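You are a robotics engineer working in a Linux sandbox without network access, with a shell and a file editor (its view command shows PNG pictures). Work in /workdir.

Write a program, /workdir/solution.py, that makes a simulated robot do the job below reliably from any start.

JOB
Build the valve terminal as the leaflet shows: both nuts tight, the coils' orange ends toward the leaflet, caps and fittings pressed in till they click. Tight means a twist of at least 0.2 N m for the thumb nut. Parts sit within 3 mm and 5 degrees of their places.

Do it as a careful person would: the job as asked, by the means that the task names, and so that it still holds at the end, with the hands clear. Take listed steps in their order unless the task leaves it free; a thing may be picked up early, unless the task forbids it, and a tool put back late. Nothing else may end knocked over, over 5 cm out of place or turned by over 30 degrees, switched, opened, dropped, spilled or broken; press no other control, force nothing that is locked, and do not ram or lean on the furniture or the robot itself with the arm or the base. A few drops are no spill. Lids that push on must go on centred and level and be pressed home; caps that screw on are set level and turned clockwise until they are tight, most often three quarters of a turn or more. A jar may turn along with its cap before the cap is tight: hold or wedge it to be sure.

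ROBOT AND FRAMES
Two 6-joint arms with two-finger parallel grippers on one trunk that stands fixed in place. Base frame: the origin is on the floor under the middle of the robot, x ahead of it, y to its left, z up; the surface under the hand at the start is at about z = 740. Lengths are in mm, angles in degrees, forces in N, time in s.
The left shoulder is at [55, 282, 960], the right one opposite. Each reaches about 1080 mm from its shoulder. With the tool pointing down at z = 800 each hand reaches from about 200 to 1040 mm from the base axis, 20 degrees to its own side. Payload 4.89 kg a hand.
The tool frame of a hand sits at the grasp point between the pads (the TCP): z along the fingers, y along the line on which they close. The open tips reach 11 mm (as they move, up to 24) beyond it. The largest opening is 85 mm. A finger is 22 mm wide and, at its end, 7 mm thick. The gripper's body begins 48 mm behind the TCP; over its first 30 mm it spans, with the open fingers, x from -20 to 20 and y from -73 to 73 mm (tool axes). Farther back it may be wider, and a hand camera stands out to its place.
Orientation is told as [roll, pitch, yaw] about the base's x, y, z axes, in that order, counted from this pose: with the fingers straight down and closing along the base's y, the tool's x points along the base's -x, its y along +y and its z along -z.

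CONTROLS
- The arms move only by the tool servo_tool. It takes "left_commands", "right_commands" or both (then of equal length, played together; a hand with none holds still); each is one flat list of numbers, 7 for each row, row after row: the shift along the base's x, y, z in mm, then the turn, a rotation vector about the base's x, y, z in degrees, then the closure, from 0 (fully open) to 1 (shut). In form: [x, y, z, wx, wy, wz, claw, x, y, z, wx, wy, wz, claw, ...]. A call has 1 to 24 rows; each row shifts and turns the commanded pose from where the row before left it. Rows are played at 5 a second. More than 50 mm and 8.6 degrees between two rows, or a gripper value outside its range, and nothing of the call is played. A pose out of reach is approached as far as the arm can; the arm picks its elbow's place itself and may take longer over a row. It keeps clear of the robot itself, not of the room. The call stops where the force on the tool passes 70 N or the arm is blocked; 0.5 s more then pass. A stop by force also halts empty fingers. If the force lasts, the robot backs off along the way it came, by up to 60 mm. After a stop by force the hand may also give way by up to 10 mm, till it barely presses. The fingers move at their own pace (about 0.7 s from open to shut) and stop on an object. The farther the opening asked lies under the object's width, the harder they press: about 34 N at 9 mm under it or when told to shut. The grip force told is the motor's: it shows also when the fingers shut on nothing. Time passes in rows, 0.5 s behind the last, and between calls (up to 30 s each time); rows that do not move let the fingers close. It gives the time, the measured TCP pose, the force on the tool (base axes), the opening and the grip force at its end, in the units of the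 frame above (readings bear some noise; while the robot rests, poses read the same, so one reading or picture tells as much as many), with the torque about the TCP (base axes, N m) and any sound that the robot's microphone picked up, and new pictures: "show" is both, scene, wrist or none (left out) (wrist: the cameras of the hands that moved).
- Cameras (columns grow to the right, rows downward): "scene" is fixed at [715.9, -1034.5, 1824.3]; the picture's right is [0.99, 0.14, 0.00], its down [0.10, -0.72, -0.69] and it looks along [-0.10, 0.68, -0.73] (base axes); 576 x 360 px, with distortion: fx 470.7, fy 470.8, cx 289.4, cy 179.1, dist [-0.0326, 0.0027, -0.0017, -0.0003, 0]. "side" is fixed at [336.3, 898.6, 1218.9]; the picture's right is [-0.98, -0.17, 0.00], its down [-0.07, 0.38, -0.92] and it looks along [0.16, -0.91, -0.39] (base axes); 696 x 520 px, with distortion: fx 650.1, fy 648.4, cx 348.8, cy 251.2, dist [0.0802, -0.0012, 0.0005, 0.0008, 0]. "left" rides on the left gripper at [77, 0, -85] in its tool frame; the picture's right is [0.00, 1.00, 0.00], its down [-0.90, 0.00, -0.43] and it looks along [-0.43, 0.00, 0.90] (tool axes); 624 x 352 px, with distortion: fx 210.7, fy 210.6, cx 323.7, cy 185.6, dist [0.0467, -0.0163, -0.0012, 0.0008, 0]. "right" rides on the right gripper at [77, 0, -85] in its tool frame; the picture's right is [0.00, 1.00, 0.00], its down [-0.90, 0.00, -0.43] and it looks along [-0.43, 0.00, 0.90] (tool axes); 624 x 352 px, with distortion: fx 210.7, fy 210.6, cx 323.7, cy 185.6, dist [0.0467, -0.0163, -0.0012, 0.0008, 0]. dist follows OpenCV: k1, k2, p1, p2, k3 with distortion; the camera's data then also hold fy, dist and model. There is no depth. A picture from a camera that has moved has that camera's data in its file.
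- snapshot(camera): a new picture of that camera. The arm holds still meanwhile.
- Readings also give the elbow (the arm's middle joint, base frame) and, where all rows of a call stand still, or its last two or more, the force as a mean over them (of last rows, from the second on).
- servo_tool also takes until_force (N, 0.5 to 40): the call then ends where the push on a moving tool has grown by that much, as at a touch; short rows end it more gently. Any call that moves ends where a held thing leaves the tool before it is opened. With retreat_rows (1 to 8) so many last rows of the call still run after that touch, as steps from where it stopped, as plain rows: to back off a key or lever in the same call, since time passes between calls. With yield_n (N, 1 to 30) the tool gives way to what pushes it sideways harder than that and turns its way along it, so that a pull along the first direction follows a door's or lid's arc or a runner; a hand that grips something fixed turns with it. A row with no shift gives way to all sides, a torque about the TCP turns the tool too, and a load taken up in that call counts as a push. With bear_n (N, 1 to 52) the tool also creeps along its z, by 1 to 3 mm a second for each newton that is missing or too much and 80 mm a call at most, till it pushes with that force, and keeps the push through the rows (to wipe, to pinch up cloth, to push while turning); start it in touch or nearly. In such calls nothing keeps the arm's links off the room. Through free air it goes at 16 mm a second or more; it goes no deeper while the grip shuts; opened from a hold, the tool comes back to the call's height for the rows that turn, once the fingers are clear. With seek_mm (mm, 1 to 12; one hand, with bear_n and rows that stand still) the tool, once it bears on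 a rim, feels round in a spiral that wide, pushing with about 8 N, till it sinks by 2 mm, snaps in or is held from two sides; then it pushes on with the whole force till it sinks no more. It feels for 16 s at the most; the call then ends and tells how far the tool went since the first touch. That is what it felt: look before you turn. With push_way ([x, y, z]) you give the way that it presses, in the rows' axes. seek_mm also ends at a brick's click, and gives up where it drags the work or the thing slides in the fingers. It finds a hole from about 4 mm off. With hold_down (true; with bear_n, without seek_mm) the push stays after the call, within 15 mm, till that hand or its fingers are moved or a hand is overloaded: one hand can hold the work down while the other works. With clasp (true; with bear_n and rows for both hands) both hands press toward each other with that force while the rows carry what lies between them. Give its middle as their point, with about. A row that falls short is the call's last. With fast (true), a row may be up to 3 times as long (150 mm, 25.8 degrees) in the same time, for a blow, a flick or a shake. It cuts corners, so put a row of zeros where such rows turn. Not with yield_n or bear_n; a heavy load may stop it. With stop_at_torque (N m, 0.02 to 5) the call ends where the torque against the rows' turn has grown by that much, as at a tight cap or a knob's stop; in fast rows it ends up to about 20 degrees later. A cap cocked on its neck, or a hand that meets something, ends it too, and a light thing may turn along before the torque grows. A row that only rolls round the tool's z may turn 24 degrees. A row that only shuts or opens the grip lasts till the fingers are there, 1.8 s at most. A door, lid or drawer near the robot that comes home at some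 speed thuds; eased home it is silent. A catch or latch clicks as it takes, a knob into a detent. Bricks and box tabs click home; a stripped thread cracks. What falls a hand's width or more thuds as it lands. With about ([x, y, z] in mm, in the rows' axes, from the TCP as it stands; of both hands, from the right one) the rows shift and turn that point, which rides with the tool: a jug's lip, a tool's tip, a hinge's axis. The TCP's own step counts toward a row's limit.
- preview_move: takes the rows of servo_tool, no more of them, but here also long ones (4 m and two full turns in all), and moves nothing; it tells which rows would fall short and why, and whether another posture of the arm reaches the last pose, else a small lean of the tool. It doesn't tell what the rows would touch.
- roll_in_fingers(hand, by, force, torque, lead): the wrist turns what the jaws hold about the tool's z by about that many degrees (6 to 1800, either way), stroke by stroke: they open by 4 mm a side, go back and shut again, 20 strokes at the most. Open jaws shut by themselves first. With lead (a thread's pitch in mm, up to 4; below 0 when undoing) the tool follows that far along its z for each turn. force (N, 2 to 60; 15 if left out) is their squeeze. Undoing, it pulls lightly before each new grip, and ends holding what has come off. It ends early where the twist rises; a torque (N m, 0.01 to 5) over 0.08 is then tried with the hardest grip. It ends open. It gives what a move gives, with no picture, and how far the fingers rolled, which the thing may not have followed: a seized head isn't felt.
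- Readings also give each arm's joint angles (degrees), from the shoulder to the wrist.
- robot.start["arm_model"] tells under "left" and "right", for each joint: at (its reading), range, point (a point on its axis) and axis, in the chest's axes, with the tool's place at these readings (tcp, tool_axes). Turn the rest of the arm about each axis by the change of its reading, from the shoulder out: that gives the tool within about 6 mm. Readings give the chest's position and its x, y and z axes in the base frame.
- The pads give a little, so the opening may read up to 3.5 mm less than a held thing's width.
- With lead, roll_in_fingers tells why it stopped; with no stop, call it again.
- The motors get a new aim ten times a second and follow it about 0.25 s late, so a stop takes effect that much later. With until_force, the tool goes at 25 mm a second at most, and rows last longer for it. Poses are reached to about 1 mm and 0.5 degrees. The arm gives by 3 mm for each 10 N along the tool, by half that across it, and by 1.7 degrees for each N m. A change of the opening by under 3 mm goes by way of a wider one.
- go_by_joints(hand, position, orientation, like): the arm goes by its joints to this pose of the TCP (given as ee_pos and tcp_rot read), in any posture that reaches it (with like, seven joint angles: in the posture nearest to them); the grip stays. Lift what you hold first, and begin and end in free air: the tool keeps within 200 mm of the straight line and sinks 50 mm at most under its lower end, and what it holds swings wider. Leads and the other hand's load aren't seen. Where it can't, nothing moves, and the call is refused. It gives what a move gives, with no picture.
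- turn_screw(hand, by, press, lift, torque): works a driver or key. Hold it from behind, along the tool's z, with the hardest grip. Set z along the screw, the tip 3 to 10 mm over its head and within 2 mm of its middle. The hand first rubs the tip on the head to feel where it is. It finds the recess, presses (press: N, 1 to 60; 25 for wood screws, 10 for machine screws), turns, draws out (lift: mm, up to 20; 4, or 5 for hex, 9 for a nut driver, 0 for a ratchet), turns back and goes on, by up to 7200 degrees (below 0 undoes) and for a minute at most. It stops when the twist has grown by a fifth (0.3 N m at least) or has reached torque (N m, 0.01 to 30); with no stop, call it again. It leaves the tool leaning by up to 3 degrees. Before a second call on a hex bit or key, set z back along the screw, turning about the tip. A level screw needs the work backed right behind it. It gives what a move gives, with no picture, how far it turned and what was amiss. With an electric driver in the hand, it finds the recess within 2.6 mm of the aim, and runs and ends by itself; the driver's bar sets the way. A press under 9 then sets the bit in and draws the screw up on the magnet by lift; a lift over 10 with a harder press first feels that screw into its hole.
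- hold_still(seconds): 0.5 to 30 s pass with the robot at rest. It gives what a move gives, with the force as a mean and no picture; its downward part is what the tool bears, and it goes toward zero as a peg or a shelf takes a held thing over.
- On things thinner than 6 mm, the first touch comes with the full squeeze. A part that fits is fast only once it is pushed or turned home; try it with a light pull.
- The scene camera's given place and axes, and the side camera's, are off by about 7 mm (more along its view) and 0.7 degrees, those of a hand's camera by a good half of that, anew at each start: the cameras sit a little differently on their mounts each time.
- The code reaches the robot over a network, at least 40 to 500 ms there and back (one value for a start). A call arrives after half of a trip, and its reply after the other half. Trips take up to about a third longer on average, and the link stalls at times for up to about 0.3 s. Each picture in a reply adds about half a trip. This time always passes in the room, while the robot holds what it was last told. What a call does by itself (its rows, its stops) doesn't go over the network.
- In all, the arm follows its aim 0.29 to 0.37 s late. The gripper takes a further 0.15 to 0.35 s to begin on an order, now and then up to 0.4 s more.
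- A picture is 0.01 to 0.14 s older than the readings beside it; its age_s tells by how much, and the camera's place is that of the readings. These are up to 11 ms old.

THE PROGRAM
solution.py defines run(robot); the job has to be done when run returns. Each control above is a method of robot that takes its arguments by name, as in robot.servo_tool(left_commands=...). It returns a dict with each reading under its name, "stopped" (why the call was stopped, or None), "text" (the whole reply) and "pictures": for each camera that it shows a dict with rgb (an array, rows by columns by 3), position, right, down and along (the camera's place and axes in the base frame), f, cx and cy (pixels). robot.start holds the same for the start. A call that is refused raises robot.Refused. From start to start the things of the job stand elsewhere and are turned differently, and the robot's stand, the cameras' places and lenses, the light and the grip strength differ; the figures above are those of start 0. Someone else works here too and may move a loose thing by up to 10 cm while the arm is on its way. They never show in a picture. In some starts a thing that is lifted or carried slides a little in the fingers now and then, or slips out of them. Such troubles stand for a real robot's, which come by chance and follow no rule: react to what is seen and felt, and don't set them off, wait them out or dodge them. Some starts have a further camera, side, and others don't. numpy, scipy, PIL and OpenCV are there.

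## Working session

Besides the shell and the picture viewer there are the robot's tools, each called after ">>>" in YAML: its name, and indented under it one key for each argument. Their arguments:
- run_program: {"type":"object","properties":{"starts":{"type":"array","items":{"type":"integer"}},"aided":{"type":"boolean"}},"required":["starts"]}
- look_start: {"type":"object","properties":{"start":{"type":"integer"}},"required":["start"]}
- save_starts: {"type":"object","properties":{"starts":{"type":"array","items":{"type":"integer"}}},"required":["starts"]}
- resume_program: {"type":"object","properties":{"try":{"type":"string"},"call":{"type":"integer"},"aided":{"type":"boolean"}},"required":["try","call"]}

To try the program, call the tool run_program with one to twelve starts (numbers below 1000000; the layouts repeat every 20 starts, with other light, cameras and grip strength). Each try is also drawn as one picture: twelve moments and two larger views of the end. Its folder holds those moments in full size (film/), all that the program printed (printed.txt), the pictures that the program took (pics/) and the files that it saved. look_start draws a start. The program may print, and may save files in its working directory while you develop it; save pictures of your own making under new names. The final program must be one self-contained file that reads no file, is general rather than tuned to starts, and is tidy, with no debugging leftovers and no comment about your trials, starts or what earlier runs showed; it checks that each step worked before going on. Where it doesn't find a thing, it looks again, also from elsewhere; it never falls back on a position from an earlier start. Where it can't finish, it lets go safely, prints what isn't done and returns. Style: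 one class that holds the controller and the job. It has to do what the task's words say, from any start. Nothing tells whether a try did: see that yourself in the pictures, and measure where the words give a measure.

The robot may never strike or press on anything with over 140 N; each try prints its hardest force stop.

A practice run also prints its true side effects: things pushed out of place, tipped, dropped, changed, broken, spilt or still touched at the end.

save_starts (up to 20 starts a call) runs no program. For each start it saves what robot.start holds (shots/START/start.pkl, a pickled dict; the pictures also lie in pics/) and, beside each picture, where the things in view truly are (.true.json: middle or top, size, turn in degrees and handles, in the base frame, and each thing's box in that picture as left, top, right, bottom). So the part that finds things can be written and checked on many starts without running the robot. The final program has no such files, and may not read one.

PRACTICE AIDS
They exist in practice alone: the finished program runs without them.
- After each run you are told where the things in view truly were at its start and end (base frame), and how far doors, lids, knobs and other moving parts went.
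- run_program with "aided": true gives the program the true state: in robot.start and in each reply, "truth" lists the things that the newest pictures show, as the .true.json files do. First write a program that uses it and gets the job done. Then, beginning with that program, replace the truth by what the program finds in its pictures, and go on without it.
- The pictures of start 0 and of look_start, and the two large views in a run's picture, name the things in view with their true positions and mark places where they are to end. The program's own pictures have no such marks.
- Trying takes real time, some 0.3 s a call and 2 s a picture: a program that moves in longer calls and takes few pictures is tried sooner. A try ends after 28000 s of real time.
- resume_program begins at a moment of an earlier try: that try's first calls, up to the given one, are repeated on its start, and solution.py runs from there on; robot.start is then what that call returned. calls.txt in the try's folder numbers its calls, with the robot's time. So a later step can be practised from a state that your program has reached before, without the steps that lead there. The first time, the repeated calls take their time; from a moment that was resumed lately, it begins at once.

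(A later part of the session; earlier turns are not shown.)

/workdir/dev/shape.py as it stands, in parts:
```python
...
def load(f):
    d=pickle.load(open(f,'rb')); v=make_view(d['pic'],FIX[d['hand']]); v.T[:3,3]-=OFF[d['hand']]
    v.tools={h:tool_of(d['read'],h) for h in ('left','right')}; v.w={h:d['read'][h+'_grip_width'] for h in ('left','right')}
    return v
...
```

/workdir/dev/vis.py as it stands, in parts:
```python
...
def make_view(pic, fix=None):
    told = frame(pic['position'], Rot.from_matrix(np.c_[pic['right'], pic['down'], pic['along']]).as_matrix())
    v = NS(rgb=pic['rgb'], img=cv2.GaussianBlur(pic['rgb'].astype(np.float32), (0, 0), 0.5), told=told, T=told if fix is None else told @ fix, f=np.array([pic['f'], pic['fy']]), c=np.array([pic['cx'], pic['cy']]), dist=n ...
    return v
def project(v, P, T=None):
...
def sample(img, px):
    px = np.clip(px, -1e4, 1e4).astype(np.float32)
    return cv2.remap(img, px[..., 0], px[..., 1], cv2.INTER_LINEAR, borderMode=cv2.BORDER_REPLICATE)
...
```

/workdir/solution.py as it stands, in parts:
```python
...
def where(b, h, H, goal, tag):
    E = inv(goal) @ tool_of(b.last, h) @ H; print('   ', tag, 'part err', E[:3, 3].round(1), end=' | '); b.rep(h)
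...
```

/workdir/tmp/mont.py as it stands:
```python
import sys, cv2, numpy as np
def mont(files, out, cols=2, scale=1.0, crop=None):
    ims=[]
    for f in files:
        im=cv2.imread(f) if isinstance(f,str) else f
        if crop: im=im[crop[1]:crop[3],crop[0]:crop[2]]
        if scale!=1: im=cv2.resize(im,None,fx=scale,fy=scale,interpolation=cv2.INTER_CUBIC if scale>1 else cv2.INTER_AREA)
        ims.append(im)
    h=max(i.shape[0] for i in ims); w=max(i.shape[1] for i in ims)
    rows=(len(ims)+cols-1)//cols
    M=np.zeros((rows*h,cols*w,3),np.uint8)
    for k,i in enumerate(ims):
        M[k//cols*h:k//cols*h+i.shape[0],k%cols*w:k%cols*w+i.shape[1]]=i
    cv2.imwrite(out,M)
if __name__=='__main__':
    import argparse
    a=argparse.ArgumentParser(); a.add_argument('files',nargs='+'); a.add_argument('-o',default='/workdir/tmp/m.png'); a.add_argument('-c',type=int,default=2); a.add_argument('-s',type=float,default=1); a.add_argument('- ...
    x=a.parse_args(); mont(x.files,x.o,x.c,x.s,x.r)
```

View /workdir/tmp/a.png

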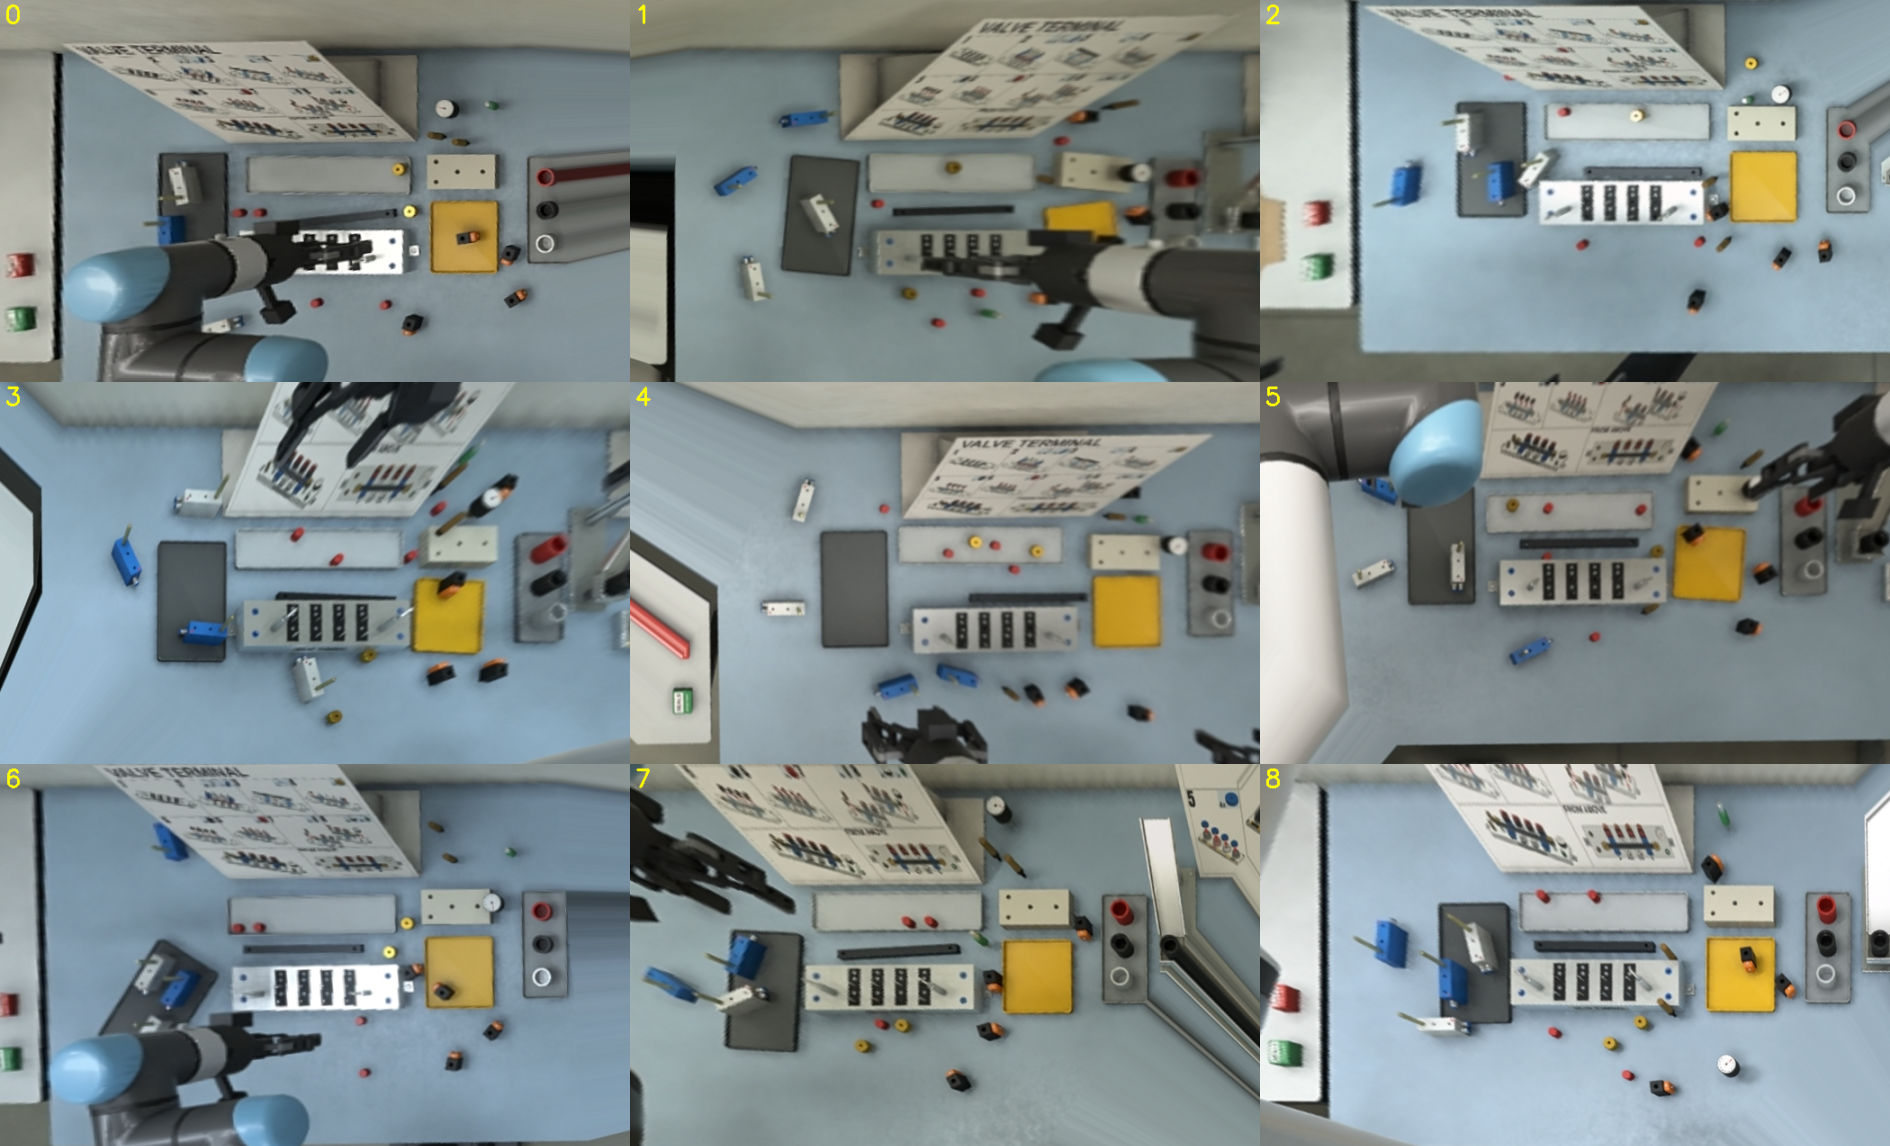

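View /workdir/tmp/b.png

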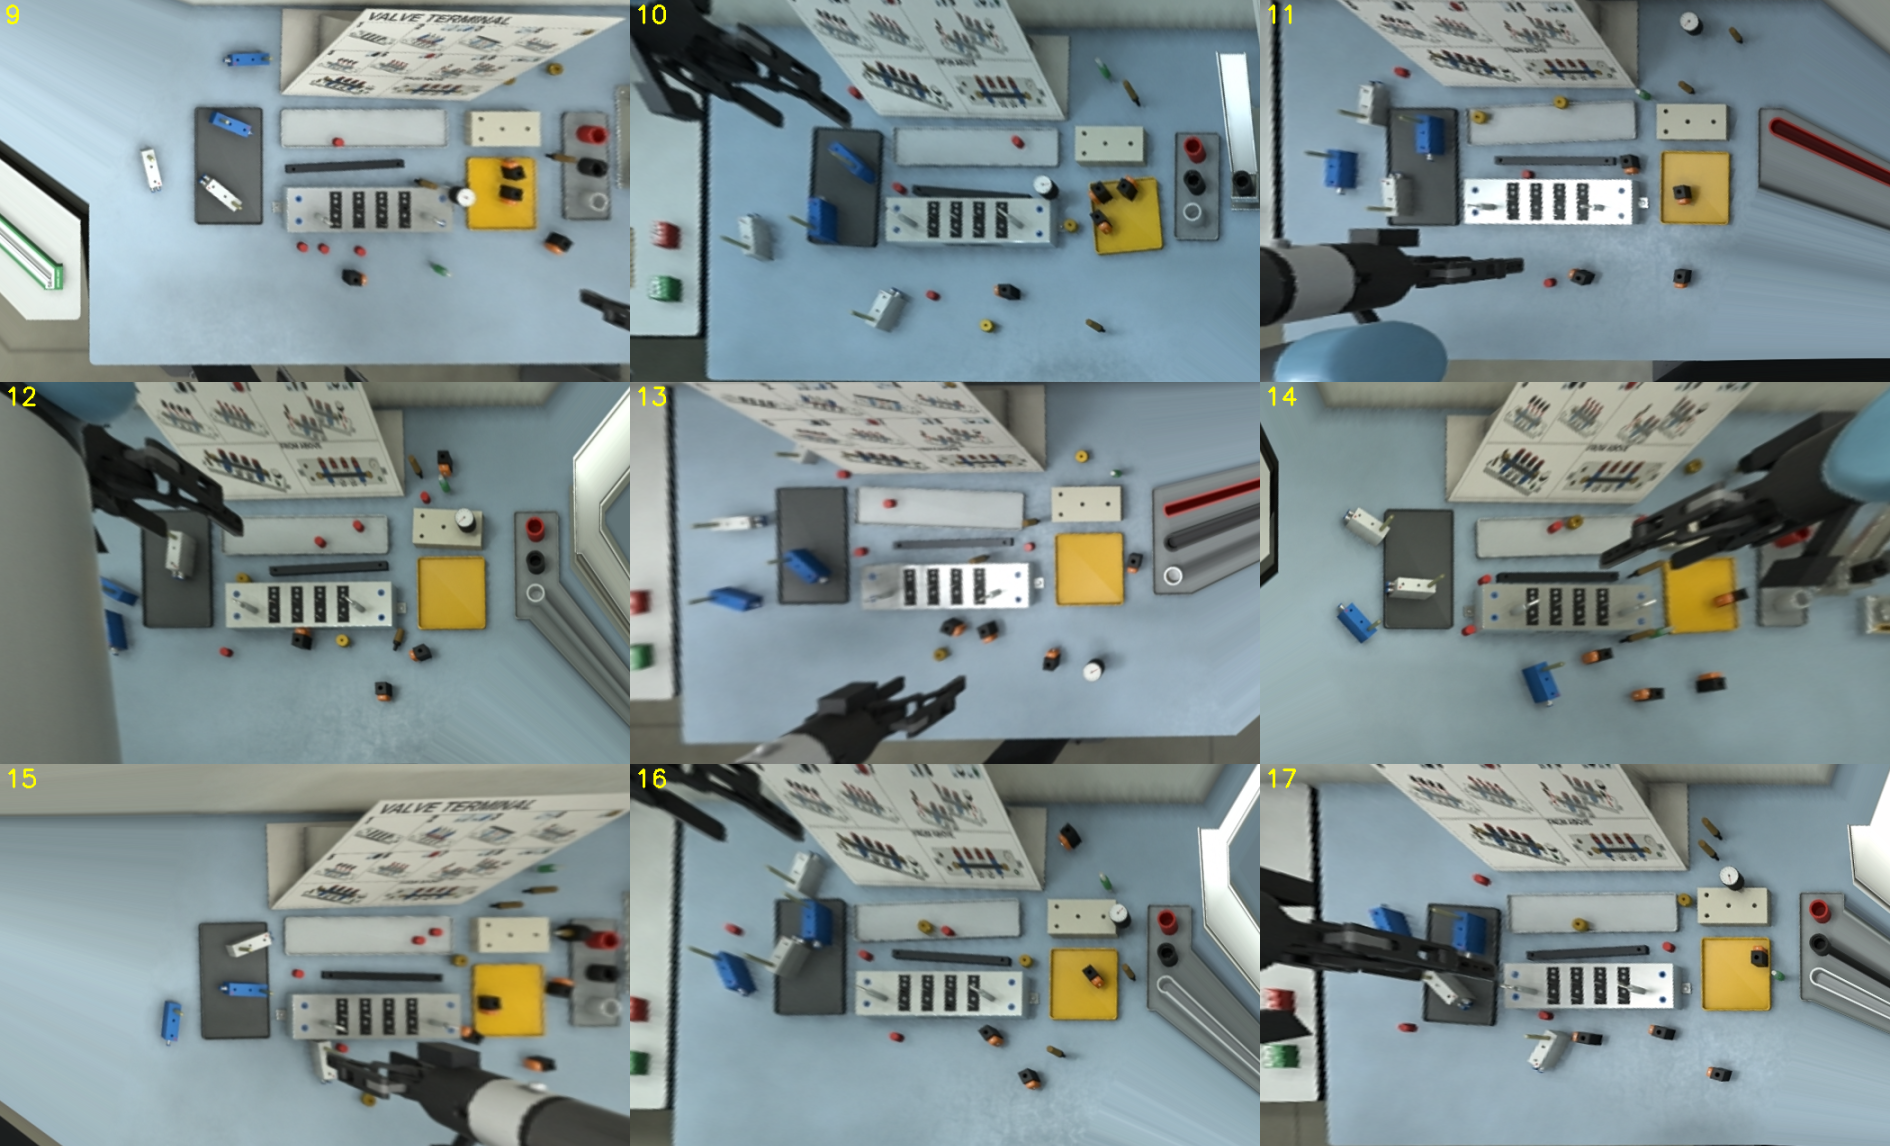

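```bash
cd /workdir; cat > dev/t1.py <<'E'
import sys, json, glob; sys.path.insert(0,'tmp'); sys.path.insert(0,'dev')
from mont import mont
from vis import *
np.set_printoptions(suppress=True,linewidth=200,precision=1)
xs=np.arange(300,1000,2.0); ys=np.arange(-600,600,2.0)
P=np.stack(np.broadcast_arrays(xs[:,None],ys[None,:],764.),-1)
def templ(a):
    u,w=np.meshgrid(np.arange(-46,47,2.),np.arange(-112,113,2.),indexing='ij')
    c,s=np.cos(np.radians(a)),np.sin(np.radians(a)); x=c*u+s*w; y=-s*u+c*w
    return cv2.GaussianBlur(1-((abs(x)<40)&(abs(y)<90)&(abs((y%50)-25)<13)).astype(np.float32),(0,0),1)
out={}
for s in range(20):
    st=pickle.load(open(f'shots/{s}/start.pkl','rb')); line=[]
    for c,p in st['pictures'].items():
        v=make_view(p); g=sample(v.img,project(v,P)).mean(2)
        best=max(((cv2.minMaxLoc(cv2.matchTemplate(g,templ(a),cv2.TM_CCOEFF_NORMED))[1::2],a) for a in range(-20,21,4)))
        (sc,(j,i)),a=best; line.append((round(sc,2),c,xs[i+23],ys[j+56],a))
    print(s,' | '.join('%.2f %s %d %d %d'%l for l in line))
    hs=[l for l in line if l[1] in('left','right')]
    out[s]=max(hs)[2:4]
pickle.dump(out,open('tmp/man.pkl','wb'))
rel={}
for s in range(20):
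    seen={}
    for f in glob.glob(f'shots/{s}/pics/*.true.json'):
        d=json.load(open(f))
        for t in (d['things'] if isinstance(d,dict) else d):
            pos=t.get('middle') or t.get('centre') or t.get('center')
            seen[str(pos)]=t
    if s==0: print(list(seen.values())[:2])
    for t in seen.values():
        pos=t.get('middle') or t.get('centre') or t.get('center')
        rel.setdefault(t['name'],[]).append([pos[0]-out[s][0],pos[1]-out[s][1],pos[2]])
for k,a in rel.items(): a=np.array(a); print(k,len(a),a.min(0),a.max(0),np.unique(a[:,2].round(0)))
print(json.dumps(st['arm_model'])[:2500])
E
python3 dev/t1.py
```

```text
0 0.44 scene 474 192 20 | 0.89 right 550 -56 0 | 0.88 left 546 -66 0 | 0.76 side 554 -80 0
1 0.60 scene 544 -64 4 | 0.95 right 552 -58 0 | 0.87 left 544 -66 0 | 0.91 side 544 -62 0
2 0.94 scene 656 -168 0 | 0.93 right 646 -166 0 | 0.91 left 648 -166 0 | 0.86 side 648 -164 0
3 0.91 scene 550 -56 0 | 0.94 right 546 -60 0 | 0.91 left 546 -52 0 | 0.91 side 546 -62 0
4 0.94 scene 556 -152 0 | 0.91 right 550 -154 0 | 0.90 left 548 -160 0 | 0.90 side 558 -166 0
5 0.94 scene 650 -58 0 | 0.94 right 648 -62 0 | 0.86 left 646 -52 0 | 0.87 side 650 -52 0
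6 0.94 scene 604 -64 0 | 0.93 right 592 -60 0 | 0.55 left 598 -68 0 | 0.91 side 598 -58 0
7 0.93 scene 596 54 0 | 0.96 right 594 36 0 | 0.91 left 594 46 0 | 0.85 side 612 20 0
8 0.93 scene 602 -110 0 | 0.92 right 600 -114 0 | 0.89 left 590 -106 0 | 0.85 side 594 -98 0
9 0.94 scene 640 -158 0 | 0.95 right 648 -156 0 | 0.93 left 642 -160 0 | 0.83 side 646 -140 0
10 0.94 scene 600 -118 0 | 0.93 right 592 -114 0 | 0.81 left 600 -114 0 | 0.80 side 614 -140 0
11 0.96 scene 652 -6 0 | 0.93 right 650 -14 0 | 0.90 left 648 0 0 | 0.88 side 640 -4 0
12 0.95 scene 598 -50 0 | 0.93 right 598 -58 0 | 0.88 left 596 -52 0 | 0.88 side 586 -52 0
13 0.87 scene 650 -66 0 | 0.93 right 650 -66 0 | 0.88 left 644 -58 0 | 0.90 side 638 -62 0
14 0.86 scene 592 -10 0 | 0.96 right 602 -12 0 | 0.92 left 598 -12 0 | 0.91 side 594 0 0
15 0.92 scene 544 -168 0 | 0.90 right 548 -162 0 | 0.91 left 548 -162 0 | 0.88 side 552 -152 0
16 0.95 scene 582 -56 0 | 0.95 right 594 -66 0 | 0.65 left 604 -54 0 | 0.83 side 608 -72 0
17 0.90 scene 602 -100 0 | 0.94 right 596 -112 0 | 0.61 left 598 -130 0 | 0.90 side 588 -94 0
18 0.95 scene 550 54 0 | 0.94 right 544 40 0 | 0.74 left 550 34 0 | 0.91 side 556 46 0
19 0.95 scene 598 -98 0 | 0.92 right 596 -116 0 | 0.90 left 594 -106 0 | 0.89 side 598 -116 0
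[{'name': 'blue solenoid valve', 'centre': [582.0, 278.0, 776.0], 'size': [26.0, 92.0, 64.0], 'yaw': -90.0, 'tilt': 0, 'foot_top_z': [744.0, 808.0], 'box': [323, 46, 339, 112]}, {'name': 'solenoid coil', 'centre': [579.0, -382.0, 757.0], 'size': [24.0, 39.0, 26.0], 'yaw': -171.0, 'tilt': 0, 'foot_top_z': [744.0, 770.0]}]
blue solenoid valve 40 [-169.   46.  772.] [337. 490. 776.] [772. 776.]
solenoid coil 80 [-225. -439.  753.] [360.  23. 757.] [753. 755. 757.]
white solenoid valve 40 [-188.   36.  772.] [314. 485. 776.] [772. 776.]
clamp bar 20 [ 63. -90. 745.] [ 93.  39. 745.] [745.]
red coil cap 80 [-193. -266.  747.] [307. 483. 751.] [747. 751.]
thumb nut 40 [-222. -427.  747.] [312. 198. 752.] [747. 749. 751. 752.]
exhaust silencer 20 [-227. -417.  748.] [352. -73. 769.] [748. 751. 765. 769.]
{"left": {"at": [8.38, 14.16, 0.0, 79.51, 93.67, 90.0, 8.38], "range": [[-170.0, 170.0], [-95.0, 112.0], [0.0, 0.0], [2.0, 164.0], [-66.0, 273.0], [-170.0, 170.0], [-175.0, 175.0]], "point": [[60.0, 420.0, 0.0], [39.9, 283.5, 0.0], [39.9, 283.5, 0.0], [161.8, 397.9, 412.1], [548.8, 340.9, 387.0], [530.3, 215.2, 387.0], [629.2, 200.7, 287.0]], "axis": [[0.0, 0.0, -1.0], [0.1458, 0.9893, 0.0], [0.0, 0.0, 0.0], [0.1458, 0.9893, 0.0], [-0.1458, -0.9893, 0.0], [0.9893, -0.1458, 0.0], [0.0, 0.0, 1.0]], "slides": [false, false, false, false, false, false, false], "tcp": [629.2, 200.7, 145.0], "tool_axes": [[-1.0, 0.0, 0.0], [0.0, 1.0, 0.0], [0.0, 0.0, -1.0]]}, "right": {"at": [3.51, 1.56, 0.0, 104.29, 105.84, 90.0, 3.51], "range": [[-170.0, 170.0], [-95.0, 112.0], [0.0, 0.0], [2.0, 164.0], [-66.0, 273.0], [-170.0, 170.0], [-175.0, 175.0]], "point": [[60.0, -420.0, 0.0], [51.6, -282.3, 0.0], [51.6, -282.3, 0.0], [71.1, -412.3, 424.8], [447.5, -389.2, 317.8], [439.7, -262.5, 317.8], [539.5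, -256.3, 217.8]], "axis": [[0.0, 0.0, 1.0], [-0.0612, 0.9981, 0.0], [0.0, 0.0, 0.0], [-0.0612, 0.9981, 0.0], [0.0612, -0.9981, 0.0], [-0.9981, -0.0612, 0.0], [0.0, 0.0, -1.0]], "slides": [false, false, false, false, false, false, false], "tcp": [539.5, -256.3, 75.8], "tool_axes": [[-1.0, 0.0, 0.0], [0.0, 1.0, 0.0], [0.0, 0.0, -1.0]]}}
```

```bash
cd /workdir; mkdir -p src; cat > src/a_geom.py <<'E'
"""Builds the valve terminal: finds the parts with the hand cameras, plans grasps clear of the room, seats and checks them."""
from types import SimpleNamespace as NS

import cv2
import numpy as np
from numpy.linalg import inv, norm
from scipy.spatial.transform import Rotation

HANDS = ('left', 'right')
SIDE = {'left': 1, 'right': -1}
DOWN = np.diag([-1.0, 1.0, -1.0])
UP = np.array([0.0, 0.0, 1.0])
FULL_WIDTH = 85.3
LENS, LENS_AXIS = np.array([77.0, 0.0, -85.0]), np.array([-0.43, 0.0, 0.9])


def turn(*vector):
    return Rotation.from_rotvec(vector, degrees=True).as_matrix()


def rotvec(rotation):
    return Rotation.from_matrix(rotation).as_rotvec(degrees=True)


def frame(place=(0, 0, 0), rotation=np.eye(3)):
    pose = np.eye(4)
    pose[:3, :3], pose[:3, 3] = rotation, place
    return pose


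def twist(vector):
    return frame(vector[:3], turn(*vector[3:]))


def raised(pose, height):
    return frame((0, 0, height)) @ pose


def apply(pose, points):
    """Points carried by one pose, or by each of a stack of poses."""
    return np.asarray(points) @ np.swapaxes(pose[..., :3, :3], -1, -2) + (pose[:, None, :3, 3] if pose.ndim == 3 else pose[:3, 3])


def unit(vectors):
    return vectors / (norm(vectors, axis=-1, keepdims=True) + 1e-12)


def wrap(angle):
    return (angle + 180) % 360 - 180


def swing(start, end):
    """The shortest turn that takes one direction to another."""
    axis = np.cross(start, end)
    return turn(*unit(axis) * np.degrees(np.arctan2(norm(axis), np.dot(start, end))))


def heading(pose):
    return np.degrees(np.arctan2(pose[1, 0], pose[0, 0]))


def box(paint, x0, x1, y0, y1, z0, z1):
    ring = np.array([[x0, y0], [x1, y0], [x1, y1], [x0, y1]], float)
    return paint, np.c_[ring, [z0] * 4], np.c_[ring, [z1] * 4]


def rod(paint, radius, z0, z1, at=(0, 0), top=None, along_x=False, sides=20):
    angles = np.arange(sides) * 2 * np.pi / sides
    ring = np.c_[np.cos(angles), np.sin(angles)] * (1 + 3.3 / sides ** 2)
    low, high = np.c_[ring * radius + at, [z0] * sides], np.c_[ring * (top or radius) + at, [z1] * sides]
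    return (paint, low[:, [2, 0, 1]], high[:, [2, 0, 1]]) if along_x else (paint, low, high)


def spot(paint, radius, z, at=(0, 0)):
    return rod(paint, radius, z, z + 0.1, at, sides=12)


def shape(*solids):
    """Corners, faces and edges of a thing made of convex prisms."""
    corners, normals, offsets, ends, faces, owner, first = [], [], [], [], [], [], []
    for index, (_, low, high) in enumerate(solids):
        count, corner0, face0 = len(low), sum(map(len, corners)), sum(map(len, normals))
        i = np.arange(count)
        j = (i + 1) % count
        top = np.cross(low[1] - low[0], low[2] - low[1])
        corners.append(np.vstack([low, high]))
        normals.append(unit(np.vstack([np.cross(low[j] - low, high - low), -top, top])))
        offsets.append((normals[-1] * np.vstack([low, low[0], high[0]])).sum(1))
        ends.append(np.vstack([np.c_[i, j], np.c_[i, j] + count, np.c_[j, j + count]]) + corner0)
        faces.append(np.vstack([np.c_[i, [count] * count], np.c_[i, [count + 1] * count], np.c_[i, j]]) + face0)
        owner.append(np.c_[[index] * 3 * count, np.repeat([0, 1, 2], count)])
        first.append(face0)
    model = NS(solids=solids, corners=np.vstack(corners), normals=np.vstack(normals), offsets=np.concatenate(offsets),
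               ends=np.vstack(ends), faces=np.vstack(faces), first=np.array(first), paints=np.array([s[0] for s in solids]))
    model.owner, model.tier = np.vstack(owner).T
    model.sharp = (model.normals[model.faces[:, 0]] * model.normals[model.faces[:, 1]]).sum(1) < 0.4
    model.flat = np.array([norm(high[0] - low[0]) < 0.3 for _, low, high in solids])
    model.middles = np.array([(low.mean(0) + high.mean(0)) / 2 for _, low, high in solids])
    return model


def cast(model, pose, origin, directions):
    """How far each ray runs before it meets each solid of a model."""
    origin = (origin - pose[:3, 3]) @ pose[:3, :3]
    slope = (directions @ (pose[:3, :3] @ model.normals.T)).astype(np.float32)
    with np.errstate(divide='ignore', invalid='ignore'):
        run = (model.offsets - model.normals @ origin).astype(np.float32) / slope
    enter = np.maximum.reduceat(np.where(slope < 0, run, -np.inf), model.first, axis=1)
    leave = np.minimum.reduceat(np.where(slope >= 0, run, np.inf), model.first, axis=1)
    return np.where((enter < leave) & (enter > 0), enter, np.inf)


def project(view, points):
    local = (points - view.pose[:3, 3]) @ view.pose[:3, :3]
    depth = np.maximum(local[..., 2], 1e-3)
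    x, y = local[..., 0] / depth, local[..., 1] / depth
    k1, k2, p1, p2, k3 = view.dist
    r2 = np.minimum(x * x + y * y, 3.6)
    gain = 1 + r2 * (k1 + r2 * (k2 + r2 * k3))
    return np.stack([x * gain + 2 * p1 * x * y + p2 * (r2 + 2 * x * x),
                     y * gain + 2 * p2 * x * y + p1 * (r2 + 2 * y * y)], -1) * view.focal + view.centre


def rays(view, pixels):
    matrix = np.array([[view.focal[0], 0, view.centre[0]], [0, view.focal[1], view.centre[1]], [0, 0, 1]])
    plane = cv2.undistortPointsIter(np.asarray(pixels, float).reshape(-1, 1, 2), matrix, view.dist, None, None, (3, 20, 1e-7))[:, 0]
    return unit(np.c_[plane, np.ones(len(plane))] @ view.pose[:3, :3].T)


def sample(image, pixels):
    pixels = np.clip(pixels, -1e4, 1e4).astype(np.float32)
    return cv2.remap(image, pixels[..., 0], pixels[..., 1], cv2.INTER_LINEAR, borderMode=cv2.BORDER_REPLICATE)


def tip_reach(width):
    """How far the finger tips stand beyond the TCP at this opening."""
    return np.sqrt(57.5 ** 2 - (width / 2 - 5.7) ** 2) - 33
E
cat > dev/survey_prog.py <<'E'
import pickle, time
MANIFOLD = shape(box('metal', -48, 48, -180, 180, -24, 0),
    *[box('gasket', -40, 40, y - 12.8, y + 12.8, 0.4, 0.5) for y in (75, 25, -25, -75)],
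    *[spot('disc', 3.5, 0.5, (x, y)) for x in (-12.5, 18, 31) for y in (75, 25, -25, -75)],
    *[spot('ring', 7.3, 0, at) for at in ((24, 156), (-24, 156), (24, -158), (-30, -158))])
class S:
    def __init__(self, robot):
        self.robot = robot; self.reply = robot.start; self.claw = {h: 0.0 for h in HANDS}; self.log = []
    def tool(self, hand):
        return frame(self.reply[hand + '_ee_pos'], Rotation.from_euler('xyz', self.reply[hand + '_tcp_rot'], degrees=True).as_matrix() @ DOWN)
    def posture(self, hand, poses):
        axis = poses[..., :3, 2]
        wrist = poses[..., :3, 3] - 242 * axis - [60, 420 * SIDE[hand], 960]
        pan = np.arctan2(wrist[..., 1], wrist[..., 0]) + SIDE[hand] * np.arcsin(np.minimum(127 / norm(wrist[..., :2], axis=-1), 1))
        across = np.stack([-np.sin(pan), np.cos(pan), 0 * pan], -1)
        out = unit(np.cross(axis, across))
        arm = wrist - 100 * out
        stretch = norm(arm - across * (arm * across).sum(-1, keepdims=True), axis=-1)
        roll = np.degrees(np.arctan2(-(poses[..., :3, 1] * out).sum(-1), -(poses[..., :3, 0] * out).sum(-1)))
        return stretch, roll, np.degrees(pan)
    def attitude(self, hand, pose):
        lean = swing(-UP, pose[:3, 2]); _, roll, pan = self.posture(hand, pose)
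        yaw = heading(lean.T @ pose[:3, :3] @ DOWN)
        return np.r_[pose[:3, 3], rotvec(lean)[:2], roll + pan + wrap(yaw - roll - pan)]
    def move(self, hand, goal, claw=None, **kw):
        self.claw[hand] = self.claw[hand] if claw is None else claw
        a, b = self.attitude(hand, self.tool(hand)), self.attitude(hand, goal)
        n = int(max(norm(b[:3] - a[:3]) / 45, (norm(b[3:5] - a[3:5]) + abs(b[5] - a[5])) / 8)) + 1
        P = [frame(k[:3], turn(k[3], k[4], 0) @ turn(0, 0, k[5]) @ DOWN) for k in np.linspace(a, b, n + 1)]
        rows = [[*(q[:3, 3] - p[:3, 3]), *rotvec(q[:3, :3] @ p[:3, :3].T), self.claw[hand]] for p, q in zip(P, P[1:])] + [[0] * 6 + [self.claw[hand]]] * 2
        for i in range(0, len(rows), 24):
            self.reply = self.robot.servo_tool(**{hand + '_commands': [float(v) for r in rows[i:i + 24] for v in r]}, **(kw if i + 24 >= len(rows) else {}))
            if self.reply['stopped']: print('STOP', self.reply['text'])
        print(hand, goal[:3, 3].round(), np.round(self.posture(hand, goal), 1), self.reply[hand + '_joint angles'], (self.tool(hand) - goal)[:3, 3].round(1))
    def shot(self, hand, goal, tag):
        while self.posture(hand, goal)[0] > 800:
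            goal = frame(10 * unit(np.r_[[60, 420 * SIDE[hand]] - goal[:2, 3], 0])) @ goal
        self.move(hand, goal, 1.0, show='wrist')
        pic = self.reply['pictures'].get(hand) or self.robot.snapshot(camera=hand)['pictures'][hand]
        self.log.append(dict(hand=hand, tag=tag, pic=pic, truth=self.reply.get('truth'), read={k: v for k, v in self.reply.items() if k not in ('pictures', 'truth')}))
def run(robot):
    t0 = time.time(); s = S(robot); np.set_printoptions(suppress=True)
    xs = np.arange(300, 1000, 2.0); ys = np.arange(-600, 600, 2.0)
    P = np.stack(np.broadcast_arrays(xs[:, None], ys[None, :], 764.), -1)
    x, y = np.meshgrid(np.arange(-46, 47, 2.), np.arange(-112, 113, 2.), indexing='ij')
    te = cv2.GaussianBlur(1 - ((abs(x) < 40) & (abs(y) < 90) & (abs((y % 50) - 25) < 13)).astype(np.float32), (0, 0), 1)
    best = []
    for h in HANDS:
        p = robot.start['pictures'][h]
        v = NS(pose=frame(p['position'], np.c_[p['right'], p['down'], p['along']]), focal=np.array([p['f'], p['fy']]), centre=np.array([p['cx'], p['cy']]), dist=np.array(p['dist']))
        sc, (j, i) = cv2.minMaxLoc(cv2.matchTemplate(sample(p['rgb'].mean(2).astype(np.float32), project(v, P)), te, cv2.TM_CCOEFF_NORMED))[1::2]
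        best.append((sc, xs[i + 23], ys[j + 56]))
    M = np.array([*max(best)[1:], 764]); print(M)
    park = lambda h: frame([430, 560 * SIDE[h], 1000], DOWN)
    s.move('right', park('right'), 1.0)
    for h in HANDS:
        g = SIDE[h]
        for yaw, lean, dy, d in ((0, (0, 22), 0, 210), (90 * g, (0, 22), 0, 190), (140 * g, (0, 0), 0, 200), (-90 * g, (0, -22), 0, 190)):
            R = turn(*lean, 0) @ turn(0, 0, yaw) @ DOWN
            aim = unit(np.array([-.3, 0, .95]))
            s.shot(h, frame(M + [0, dy, 0] - R @ (LENS + d * aim), R), 'cal')
        for x, y in ((70, 120), (170, 330), (0, 400), (-170, 380), (-170, 130)):
            s.shot(h, frame(M + [x + 77, y * g, 150], DOWN), 'sur')
        s.move(h, park(h))
    pickle.dump(dict(M=M, log=s.log), open('survey.pkl', 'wb'))
    print('real', time.time() - t0, 'robot', s.reply['clock'])
E
cat src/a_geom.py dev/survey_prog.py > solution.py
```

```text
(no output)
```

>>> run_program:
  starts: [0,1,2]
  aided: true

```text
start 0: the program ran to its end; ended at 75 s after 23 calls; force stops 0; side effects: none; picture: runs/010_start0/film.png
truly, at the start (base frame, mm): blue solenoid valve middle [582.0, 278.0, 776.0], turned -90.0 degrees; solenoid coil middle [579.0, -382.0, 757.0], turned -171.0 degrees; white solenoid valve middle [382.0, 173.0, 772.0], turned 15.0 degrees; solenoid coil middle [538.0, -471.0, 753.0], turned 66.0 degrees; white solenoid valve middle [700.0, 246.0, 776.0], turned 103.0 degrees; solenoid coil middle [384.0, -253.0, 753.0], turned 72.0 degrees; blue solenoid valve middle [521.0, 390.0, 772.0], turned 39.0 degrees; solenoid coil middle [446.0, -486.0, 753.0], turned -146.0 degrees; clamp bar middle [619.0, -81.0, 745.0], turned -84.0 degrees; red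 coil cap middle [633.0, 92.0, 747.0], turned -11.0 degrees; red coil cap middle [633.0, 138.0, 747.0], turned 161.0 degrees; red coil cap middle [428.0, -189.0, 747.0], turned -126.0 degrees; red coil cap middle [433.0, -35.0, 747.0], turned -33.0 degrees; thumb nut middle [636.0, -249.0, 747.0], turned -180.0 degrees; thumb nut middle [728.0, -226.0, 751.0], turned -147.0 degrees; exhaust silencer middle [786.0, -371.0, 765.0], turned -48.0 degrees
truly, at the end (base frame, mm): blue solenoid valve middle [582.0, 278.0, 776.0], turned -90.0 degrees; solenoid coil middle [579.0, -382.0, 757.0], turned -171.0 degrees; white solenoid valve middle [382.0, 173.0, 772.0], turned 15.0 degrees; solenoid coil middle [538.0, -471.0, 753.0], turned 66.0 degrees; white solenoid valve middle [700.0, 246.0, 776.0], turned 103.0 degrees; solenoid coil middle [384.0, -253.0, 753.0], turned 72.0 degrees; blue solenoid valve middle [521.0, 390.0, 772.0], turned 39.0 degrees; solenoid coil middle [446.0, -486.0, 753.0], turned -146.0 degrees; clamp bar middle [619.0, -81.0, 745.0], turned -84.0 degrees; red coil cap middle [633.0, 92.0, 747.0], turned -11.0 degrees; red coil cap middle [633.0, 138.0, 747.0], turned 161.0 degrees; red coil cap middle [428.0, -189.0, 747.0], turned -126.0 degrees; red coil cap middle [433.0, -35.0, 747.0], turned -33.0 degrees; thumb nut middle [636.0, -249.0, 747.0], turned -180.0 degrees; thumb nut middle [728.0, -226.0, 751.0], turned -147.0 degrees; exhaust silencer middle [786.0, -371.0, 765.0], turned -48.0 degrees
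[550. -56. 764.]
right [ 430. -560. 1000.] [393.7  39.5 -39.5] [-40.4, -13.2, 0.0, 122.7, 109.5, 89.8, -40.5] [1.  1.1 0.9]
left [606. -56. 866.] [709.7  25.9 -27.6] [27.1, 48.3, 0.0, 59.7, 88.4, 80.2, 25.3] [ 0.9 -1.  -2.1]
left [586. -36. 853.] [679.5 115.3 -27. ] [26.5, 44.7, 0.0, 67.8, 92.5, 80.4, 115.0] [-0.2 -0.1  1.1]
left [537. -45. 870.] [574.6 173.3 -33.3] [32.6, 31.3, 0.0, 91.2, 122.8, 89.6, 172.3] [-0.4 -0.4  0.9]
left [514. -76. 853.] [513.4 -50.3 -41.8] [40.9, 31.5, 0.0, 102.6, 150.9, 103.9, -51.1] [0.6 1.8 0.8]
left [697.  64. 914.] [648.9  19.2 -19.2] [18.6, 36.5, 0.0, 75.4, 111.8, 90.1, 18.5] [-0.6  1.4 -0.9]
left [797. 274. 914.] [669.8   1.5  -1.5] [0.9, 39.3, 0.0, 70.1, 109.4, 90.1, 0.8] [-0.8  0.6  2.4]
left [627. 344. 914.] [498.   -5.2   5.2] [-5.9, 17.4, 0.0, 105.3, 122.7, 89.8, -5.6] [ 0.8 -0.6 -1.9]
left [457. 324. 914.] [348.5  -4.5   4.5] [-5.6, -4.6, 0.0, 130.5, 125.8, 90.2, -5.8] [-2.9  1.5 -2.1]
left [457.  74. 914.] [455.4  27.1 -27.1] [26.4, 11.6, 0.0, 112.4, 124.2, 89.7, 26.7] [ 0.8 -2.3  1.4]
left [ 430.  560. 1000.] [393.7 -39.5  39.5] [-40.6, -12.8, 0.0, 122.3, 109.6, 89.8, -40.7] [2.7 2.  1.5]
right [606. -56. 866.] [650.2 -18.4  19.8] [19.3, 39.5, 0.0, 74.9, 93.3, 82.9, 17.9] [-1.3  1.   0.4]
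right [586. -76. 853.] [ 620.6 -107.5   18.8] [18.0, 37.0, 0.0, 81.5, 97.4, 83.3, 107.2] [ 1.1 -2.1 -1.4]
right [537. -67. 870.] [ 503.3 -164.2   24.2] [23.4, 23.4, 0.0, 104.2, 127.6, 89.9, 163.2] [ 1.1  0.6 -0.4]
right [514. -36. 853.] [426.9  59.3  32.7] [31.8, 23.2, 0.0, 117.8, 159.9, 101.1, -60.1] [-2.3 -1.3  0.3]
right [ 697. -176.  914.] [603.  -10.2  10.2] [9.6, 30.7, 0.0, 85.0, 115.5, 89.8, 9.4] [ 0.4  0.  -1.5]
right [ 797. -386.  914.] [656.7   7.3  -7.3] [-7.9, 37.6, 0.0, 73.5, 111.4, 90.1, -7.6] [ 0.3 -1.1 -0.2]
right [ 627. -456.  914.] [494.3  16.5 -16.5] [-17.2, 16.6, 0.0, 105.9, 122.5, 90.0, -17.4] [-0.1  0.7  0.9]
right [ 457. -436.  914.] [338.9  20.9 -20.9] [-21.9, -6.7, 0.0, 131.8, 125.0, 90.1, -21.7] [-2.9  1.4  0.9]
right [ 457. -186.  914.] [395.  -14.5  14.5] [13.5, 3.3, 0.0, 122.8, 126.2, 89.9, 13.3] [ 1.1  0.2 -2.4]
right [ 430. -560. 1000.] [393.7  39.5 -39.5] [-40.7, -13.1, 0.0, 122.4, 109.2, 90.0, -40.9] [ 0.3 -1.7  2.4]
real 83.84059190750122 robot 75.2

start 1: the program ran to its end; ended at 76 s after 23 calls; force stops 0; side effects: none; picture: runs/010_start1/film.png
truly, at the start (base frame, mm): blue solenoid valve middle [707.0, 420.0, 772.0], turned 33.0 degrees; solenoid coil middle [446.0, -253.0, 753.0], turned 0.0 degrees; white solenoid valve middle [628.0, 242.0, 776.0], turned -61.0 degrees; solenoid coil middle [564.0, -391.0, 757.0], turned 66.0 degrees; white solenoid valve middle [490.0, 389.0, 772.0], turned 100.0 degrees; solenoid coil middle [629.0, -464.0, 753.0], turned -51.0 degrees; blue solenoid valve middle [840.0, 279.0, 772.0], turned -174.0 degrees; solenoid coil middle [846.0, -341.0, 753.0], turned -4.0 degrees; clamp bar middle [640.0, -64.0, 745.0], turned -88.0 degrees; red coil cap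 middle [391.0, -28.0, 747.0], turned 90.0 degrees; red coil cap middle [655.0, 105.0, 747.0], turned -3.0 degrees; red coil cap middle [458.0, -117.0, 747.0], turned -152.0 degrees; red coil cap middle [794.0, -304.0, 747.0], turned -94.0 degrees; thumb nut middle [734.0, -55.0, 751.0], turned 126.0 degrees; thumb nut middle [456.0, 38.0, 747.0], turned 138.0 degrees; exhaust silencer middle [708.0, -264.0, 751.0], turned 126.0 degrees
truly, at the end (base frame, mm): blue solenoid valve middle [707.0, 420.0, 772.0], turned 33.0 degrees; solenoid coil middle [446.0, -253.0, 753.0], turned 0.0 degrees; white solenoid valve middle [628.0, 242.0, 776.0], turned -61.0 degrees; solenoid coil middle [564.0, -391.0, 757.0], turned 66.0 degrees; white solenoid valve middle [490.0, 389.0, 772.0], turned 100.0 degrees; solenoid coil middle [629.0, -464.0, 753.0], turned -51.0 degrees; blue solenoid valve middle [840.0, 279.0, 772.0], turned -174.0 degrees; solenoid coil middle [846.0, -341.0, 753.0], turned -4.0 degrees; clamp bar middle [640.0, -64.0, 745.0], turned -88.0 degrees; red coil cap middle [391.0, -28.0, 747.0], turned 90.0 degrees; red coil cap middle [655.0, 105.0, 747.0], turned -3.0 degrees; red coil cap middle [458.0, -117.0, 747.0], turned -152.0 degrees; red coil cap middle [794.0, -304.0, 747.0], turned -94.0 degrees; thumb nut middle [734.0, -55.0, 751.0], turned 126.0 degrees; thumb nut middle [456.0, 38.0, 747.0], turned 138.0 degrees; exhaust silencer middle [708.0, -264.0, 751.0], turned 126.0 degrees
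[552. -58. 764.]
right [ 430. -560. 1000.] [393.7  39.5 -39.5] [-40.3, -12.9, 0.0, 123.0, 109.9, 89.9, -40.4] [ 1.   1.6 -2.7]
left [608. -58. 866.] [712.4  25.9 -27.7] [27.3, 48.5, 0.0, 58.7, 87.7, 80.2, 25.4] [ 0.4 -2.5  1.8]
left [588. -38. 853.] [682.3 115.3 -27. ] [26.3, 44.8, 0.0, 68.0, 92.9, 80.3, 114.8] [-1.6  2.9 -1.9]
left [539. -47. 870.] [577.4 173.3 -33.3] [32.7, 31.8, 0.0, 90.3, 122.1, 90.1, 172.9] [0.4 0.6 0.9]
left [516. -78. 853.] [516.2 -50.3 -41.9] [41.2, 32.0, 0.0, 101.7, 150.6, 104.4, -51.0] [ 1.7 -0.7  1. ]
left [699.  62. 914.] [651.5  19.3 -19.3] [18.6, 36.7, 0.0, 74.7, 111.5, 89.9, 18.5] [-0.1  1.5  1.1]
left [799. 272. 914.] [672.1   1.6  -1.6] [1.1, 40.0, 0.0, 69.3, 109.3, 89.9, 0.9] [ 1.6  0.1 -0.2]
left [629. 342. 914.] [500.1  -5.    5. ] [-5.8, 17.3, 0.0, 105.2, 122.5, 89.9, -6.0] [-1.3  1.  -1. ]
left [459. 322. 914.] [350.6  -4.2   4.2] [-4.8, -4.4, 0.0, 129.7, 125.3, 90.4, -4.4] [-2.3 -1.6  1.3]
left [459.  72. 914.] [458.   27.2 -27.2] [26.3, 12.3, 0.0, 112.0, 124.2, 89.9, 26.2] [ 1.7 -0.3 -1.9]
left [ 430.  560. 1000.] [393.7 -39.5  39.5] [-40.4, -13.1, 0.0, 122.9, 109.8, 89.8, -40.5] [ 1.2 -0.9 -0.8]
right [608. -58. 866.] [651.  -18.3  19.6] [19.1, 39.0, 0.0, 75.4, 93.9, 83.4, 18.2] [-2.2 -0.9  2.5]
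right [588. -78. 853.] [ 621.3 -107.3   18.6] [17.9, 36.9, 0.0, 81.5, 97.7, 83.1, 106.8] [ 1.  -0.3 -0.4]
right [539. -69. 870.] [ 503.7 -163.9   23.9] [23.0, 23.1, 0.0, 104.5, 127.7, 89.8, 162.8] [-0.2 -0.7  0.4]
right [516. -38. 853.] [426.9  59.6  32.4] [31.4, 23.4, 0.0, 117.2, 159.4, 100.8, -60.3] [0.3 1.  1.2]
right [ 699. -178.  914.] [604.1 -10.   10. ] [9.4, 30.8, 0.0, 84.8, 115.5, 90.3, 9.6] [ 1.3 -1.1  0.1]
right [ 799. -388.  914.] [658.6   7.4  -7.4] [-7.9, 37.9, 0.0, 73.2, 111.0, 90.1, -7.9] [-1.1  0.  -1.6]
right [ 629. -458.  914.] [496.3  16.7 -16.7] [-17.4, 16.8, 0.0, 105.4, 122.2, 89.8, -17.7] [0.1 0.9 1.8]
right [ 459. -438.  914.] [340.7  21.1 -21.1] [-21.9, -6.2, 0.0, 131.4, 125.4, 90.2, -21.7] [-1.4  1.9  0.5]
right [ 459. -188.  914.] [395.7 -14.2  14.2] [13.1, 2.6, 0.0, 122.9, 125.5, 90.0, 13.2] [-2.1 -1.8  0.9]
right [ 430. -560. 1000.] [393.7  39.5 -39.5] [-40.4, -12.6, 0.0, 122.7, 110.0, 89.8, -40.7] [ 2.9 -0.5 -2.5]
real 93.46269106864929 robot 75.9

start 2: the program ran to its end; ended at 76 s after 23 calls; force stops 0; side effects: none; picture: runs/010_start2/film.png
truly, at the start (base frame, mm): blue solenoid valve middle [689.0, 324.0, 772.0], turned 83.0 degrees; solenoid coil middle [624.0, -365.0, 755.0], turned 24.0 degrees; white solenoid valve middle [717.0, 32.0, 772.0], turned -126.0 degrees; solenoid coil middle [518.0, -507.0, 753.0], turned 54.0 degrees; white solenoid valve middle [798.0, 178.0, 776.0], turned -90.0 degrees; solenoid coil middle [421.0, -317.0, 753.0], turned 79.0 degrees; blue solenoid valve middle [689.0, 110.0, 776.0], turned -88.0 degrees; solenoid coil middle [538.0, -605.0, 753.0], turned -82.0 degrees; clamp bar middle [712.0, -194.0, 745.0], turned 90.0 degrees; red coil cap middle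 [927.0, 99.0, 747.0], turned -132.0 degrees; red coil cap middle [846.0, -23.0, 751.0], turned -73.0 degrees; red coil cap middle [547.0, -58.0, 747.0], turned 96.0 degrees; red coil cap middle [554.0, -322.0, 747.0], turned -135.0 degrees; thumb nut middle [956.0, -441.0, 747.0], turned -157.0 degrees; thumb nut middle [839.0, -189.0, 751.0], turned -93.0 degrees; exhaust silencer middle [697.0, -357.0, 765.0], turned -38.0 degrees
truly, at the end (base frame, mm): blue solenoid valve middle [689.0, 324.0, 772.0], turned 83.0 degrees; solenoid coil middle [624.0, -365.0, 755.0], turned 24.0 degrees; white solenoid valve middle [717.0, 32.0, 772.0], turned -126.0 degrees; solenoid coil middle [518.0, -507.0, 753.0], turned 54.0 degrees; white solenoid valve middle [798.0, 178.0, 776.0], turned -90.0 degrees; solenoid coil middle [421.0, -317.0, 753.0], turned 79.0 degrees; blue solenoid valve middle [689.0, 110.0, 776.0], turned -88.0 degrees; solenoid coil middle [538.0, -605.0, 753.0], turned -82.0 degrees; clamp bar middle [712.0, -194.0, 745.0], turned 90.0 degrees; red coil cap middle [927.0, 99.0, 747.0], turned -132.0 degrees; red coil cap middle [846.0, -23.0, 751.0], turned -73.0 degrees; red coil cap middle [547.0, -58.0, 747.0], turned 96.0 degrees; red coil cap middle [554.0, -322.0, 747.0], turned -135.0 degrees; thumb nut middle [956.0, -441.0, 747.0], turned -157.0 degrees; thumb nut middle [839.0, -189.0, 751.0], turned -93.0 degrees; exhaust silencer middle [697.0, -357.0, 765.0], turned -38.0 degrees
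[ 646. -166.  764.]
right [ 430. -560. 1000.] [393.7  39.5 -39.5] [-40.7, -13.3, 0.0, 122.6, 109.2, 89.9, -40.7] [-0.5 -0.4  1.4]
left [ 658. -126.  866.] [791.6  28.2 -30.1] [29.6, 64.0, 0.0, 29.0, 73.7, 79.4, 27.7] [-0.   0.1  2.2]
left [ 660. -126.  853.] [791.2 118.2 -30. ] [29.6, 65.2, 0.0, 29.2, 75.0, 79.3, 117.8] [ 0.4 -0.7 -2.2]
left [ 633. -155.  870.] [718.2 176.1 -36.1] [35.5, 50.3, 0.0, 57.4, 107.8, 89.8, 175.5] [ 0.1 -0.1  0.8]
left [ 610. -186.  853.] [659.7 -48.9 -43.2] [42.6, 47.7, 0.0, 72.2, 136.5, 104.3, -49.5] [ 1.5 -1.4  0.9]
left [793. -46. 914.] [784.1  24.  -24. ] [23.7, 59.9, 0.0, 32.6, 92.2, 90.3, 23.6] [-0.5 -0.2 -0.3]
left [893. 164. 914.] [786.9   8.7  -8.7] [8.0, 61.0, 0.0, 30.1, 90.9, 89.8, 7.9] [3.  3.1 1.8]
left [723. 234. 914.] [609.2   5.   -5. ] [4.6, 30.9, 0.0, 84.9, 115.9, 90.0, 4.4] [-4.1 -0.9 -1.8]
left [553. 214. 914.] [462.6   8.9  -8.9] [8.4, 13.2, 0.0, 111.1, 124.4, 90.0, 8.3] [ 3.2 -2.8 -2.9]
left [553. -36. 914.] [592.8  31.9 -31.9] [31.6, 29.2, 0.0, 87.0, 116.3, 90.0, 31.4] [-1.1 -3.2  2.4]
left [ 430.  560. 1000.] [393.7 -39.5  39.5] [-40.9, -13.3, 0.0, 122.6, 109.3, 89.9, -40.5] [-0.6  2.   1.8]
right [ 702. -166.  866.] [692.5  -9.    9.7] [9.3, 45.1, 0.0, 64.7, 88.3, 86.8, 8.5] [-0.2 -0.3 -0.3]
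right [ 682. -186.  853.] [664.7 -97.8   8.4] [8.0, 42.6, 0.0, 71.3, 92.3, 87.1, 97.5] [ 1.4  0.6 -1. ]
right [ 633. -177.  870.] [ 531.6 -151.2   11.2] [10.5, 26.4, 0.0, 99.3, 125.7, 89.7, 150.3] [-0.8 -0.   0.1]
right [ 610. -146.  853.] [433.9  74.1  17.1] [16.5, 24.7, 0.0, 116.2, 161.9, 96.4, -74.2] [-1.1  0.6  0.2]
right [ 793. -286.  914.] [663.8  -0.5   0.5] [0.0, 38.8, 0.0, 71.4, 110.6, 90.0, -0.1] [2.6 0.3 0.3]
right [ 893. -496.  914.] [752.7  13.9 -13.9] [-14.4, 52.6, 0.0, 46.6, 99.2, 90.2, -14.6] [-1.6 -0.6 -1.5]
right [ 723. -566.  914.] [599.8  23.2 -23.2] [-24.0, 29.9, 0.0, 85.8, 115.5, 89.7, -23.7] [-1.4 -1.   1.7]
right [ 553. -546.  914.] [438.9  28.8 -28.8] [-29.5, 9.7, 0.0, 115.5, 125.2, 90.3, -29.8] [ 0.7 -0.7 -3.1]
right [ 553. -296.  914.] [438.5   0.3  -0.3] [-1.0, 9.3, 0.0, 115.2, 124.5, 89.9, -1.2] [0.9 2.1 1.1]
right [ 430. -560. 1000.] [393.7  39.5 -39.5] [-40.8, -13.8, 0.0, 122.9, 109.1, 89.8, -40.5] [-2.5  1.1  2.2]
real 83.5770354270935 robot 75.7
```

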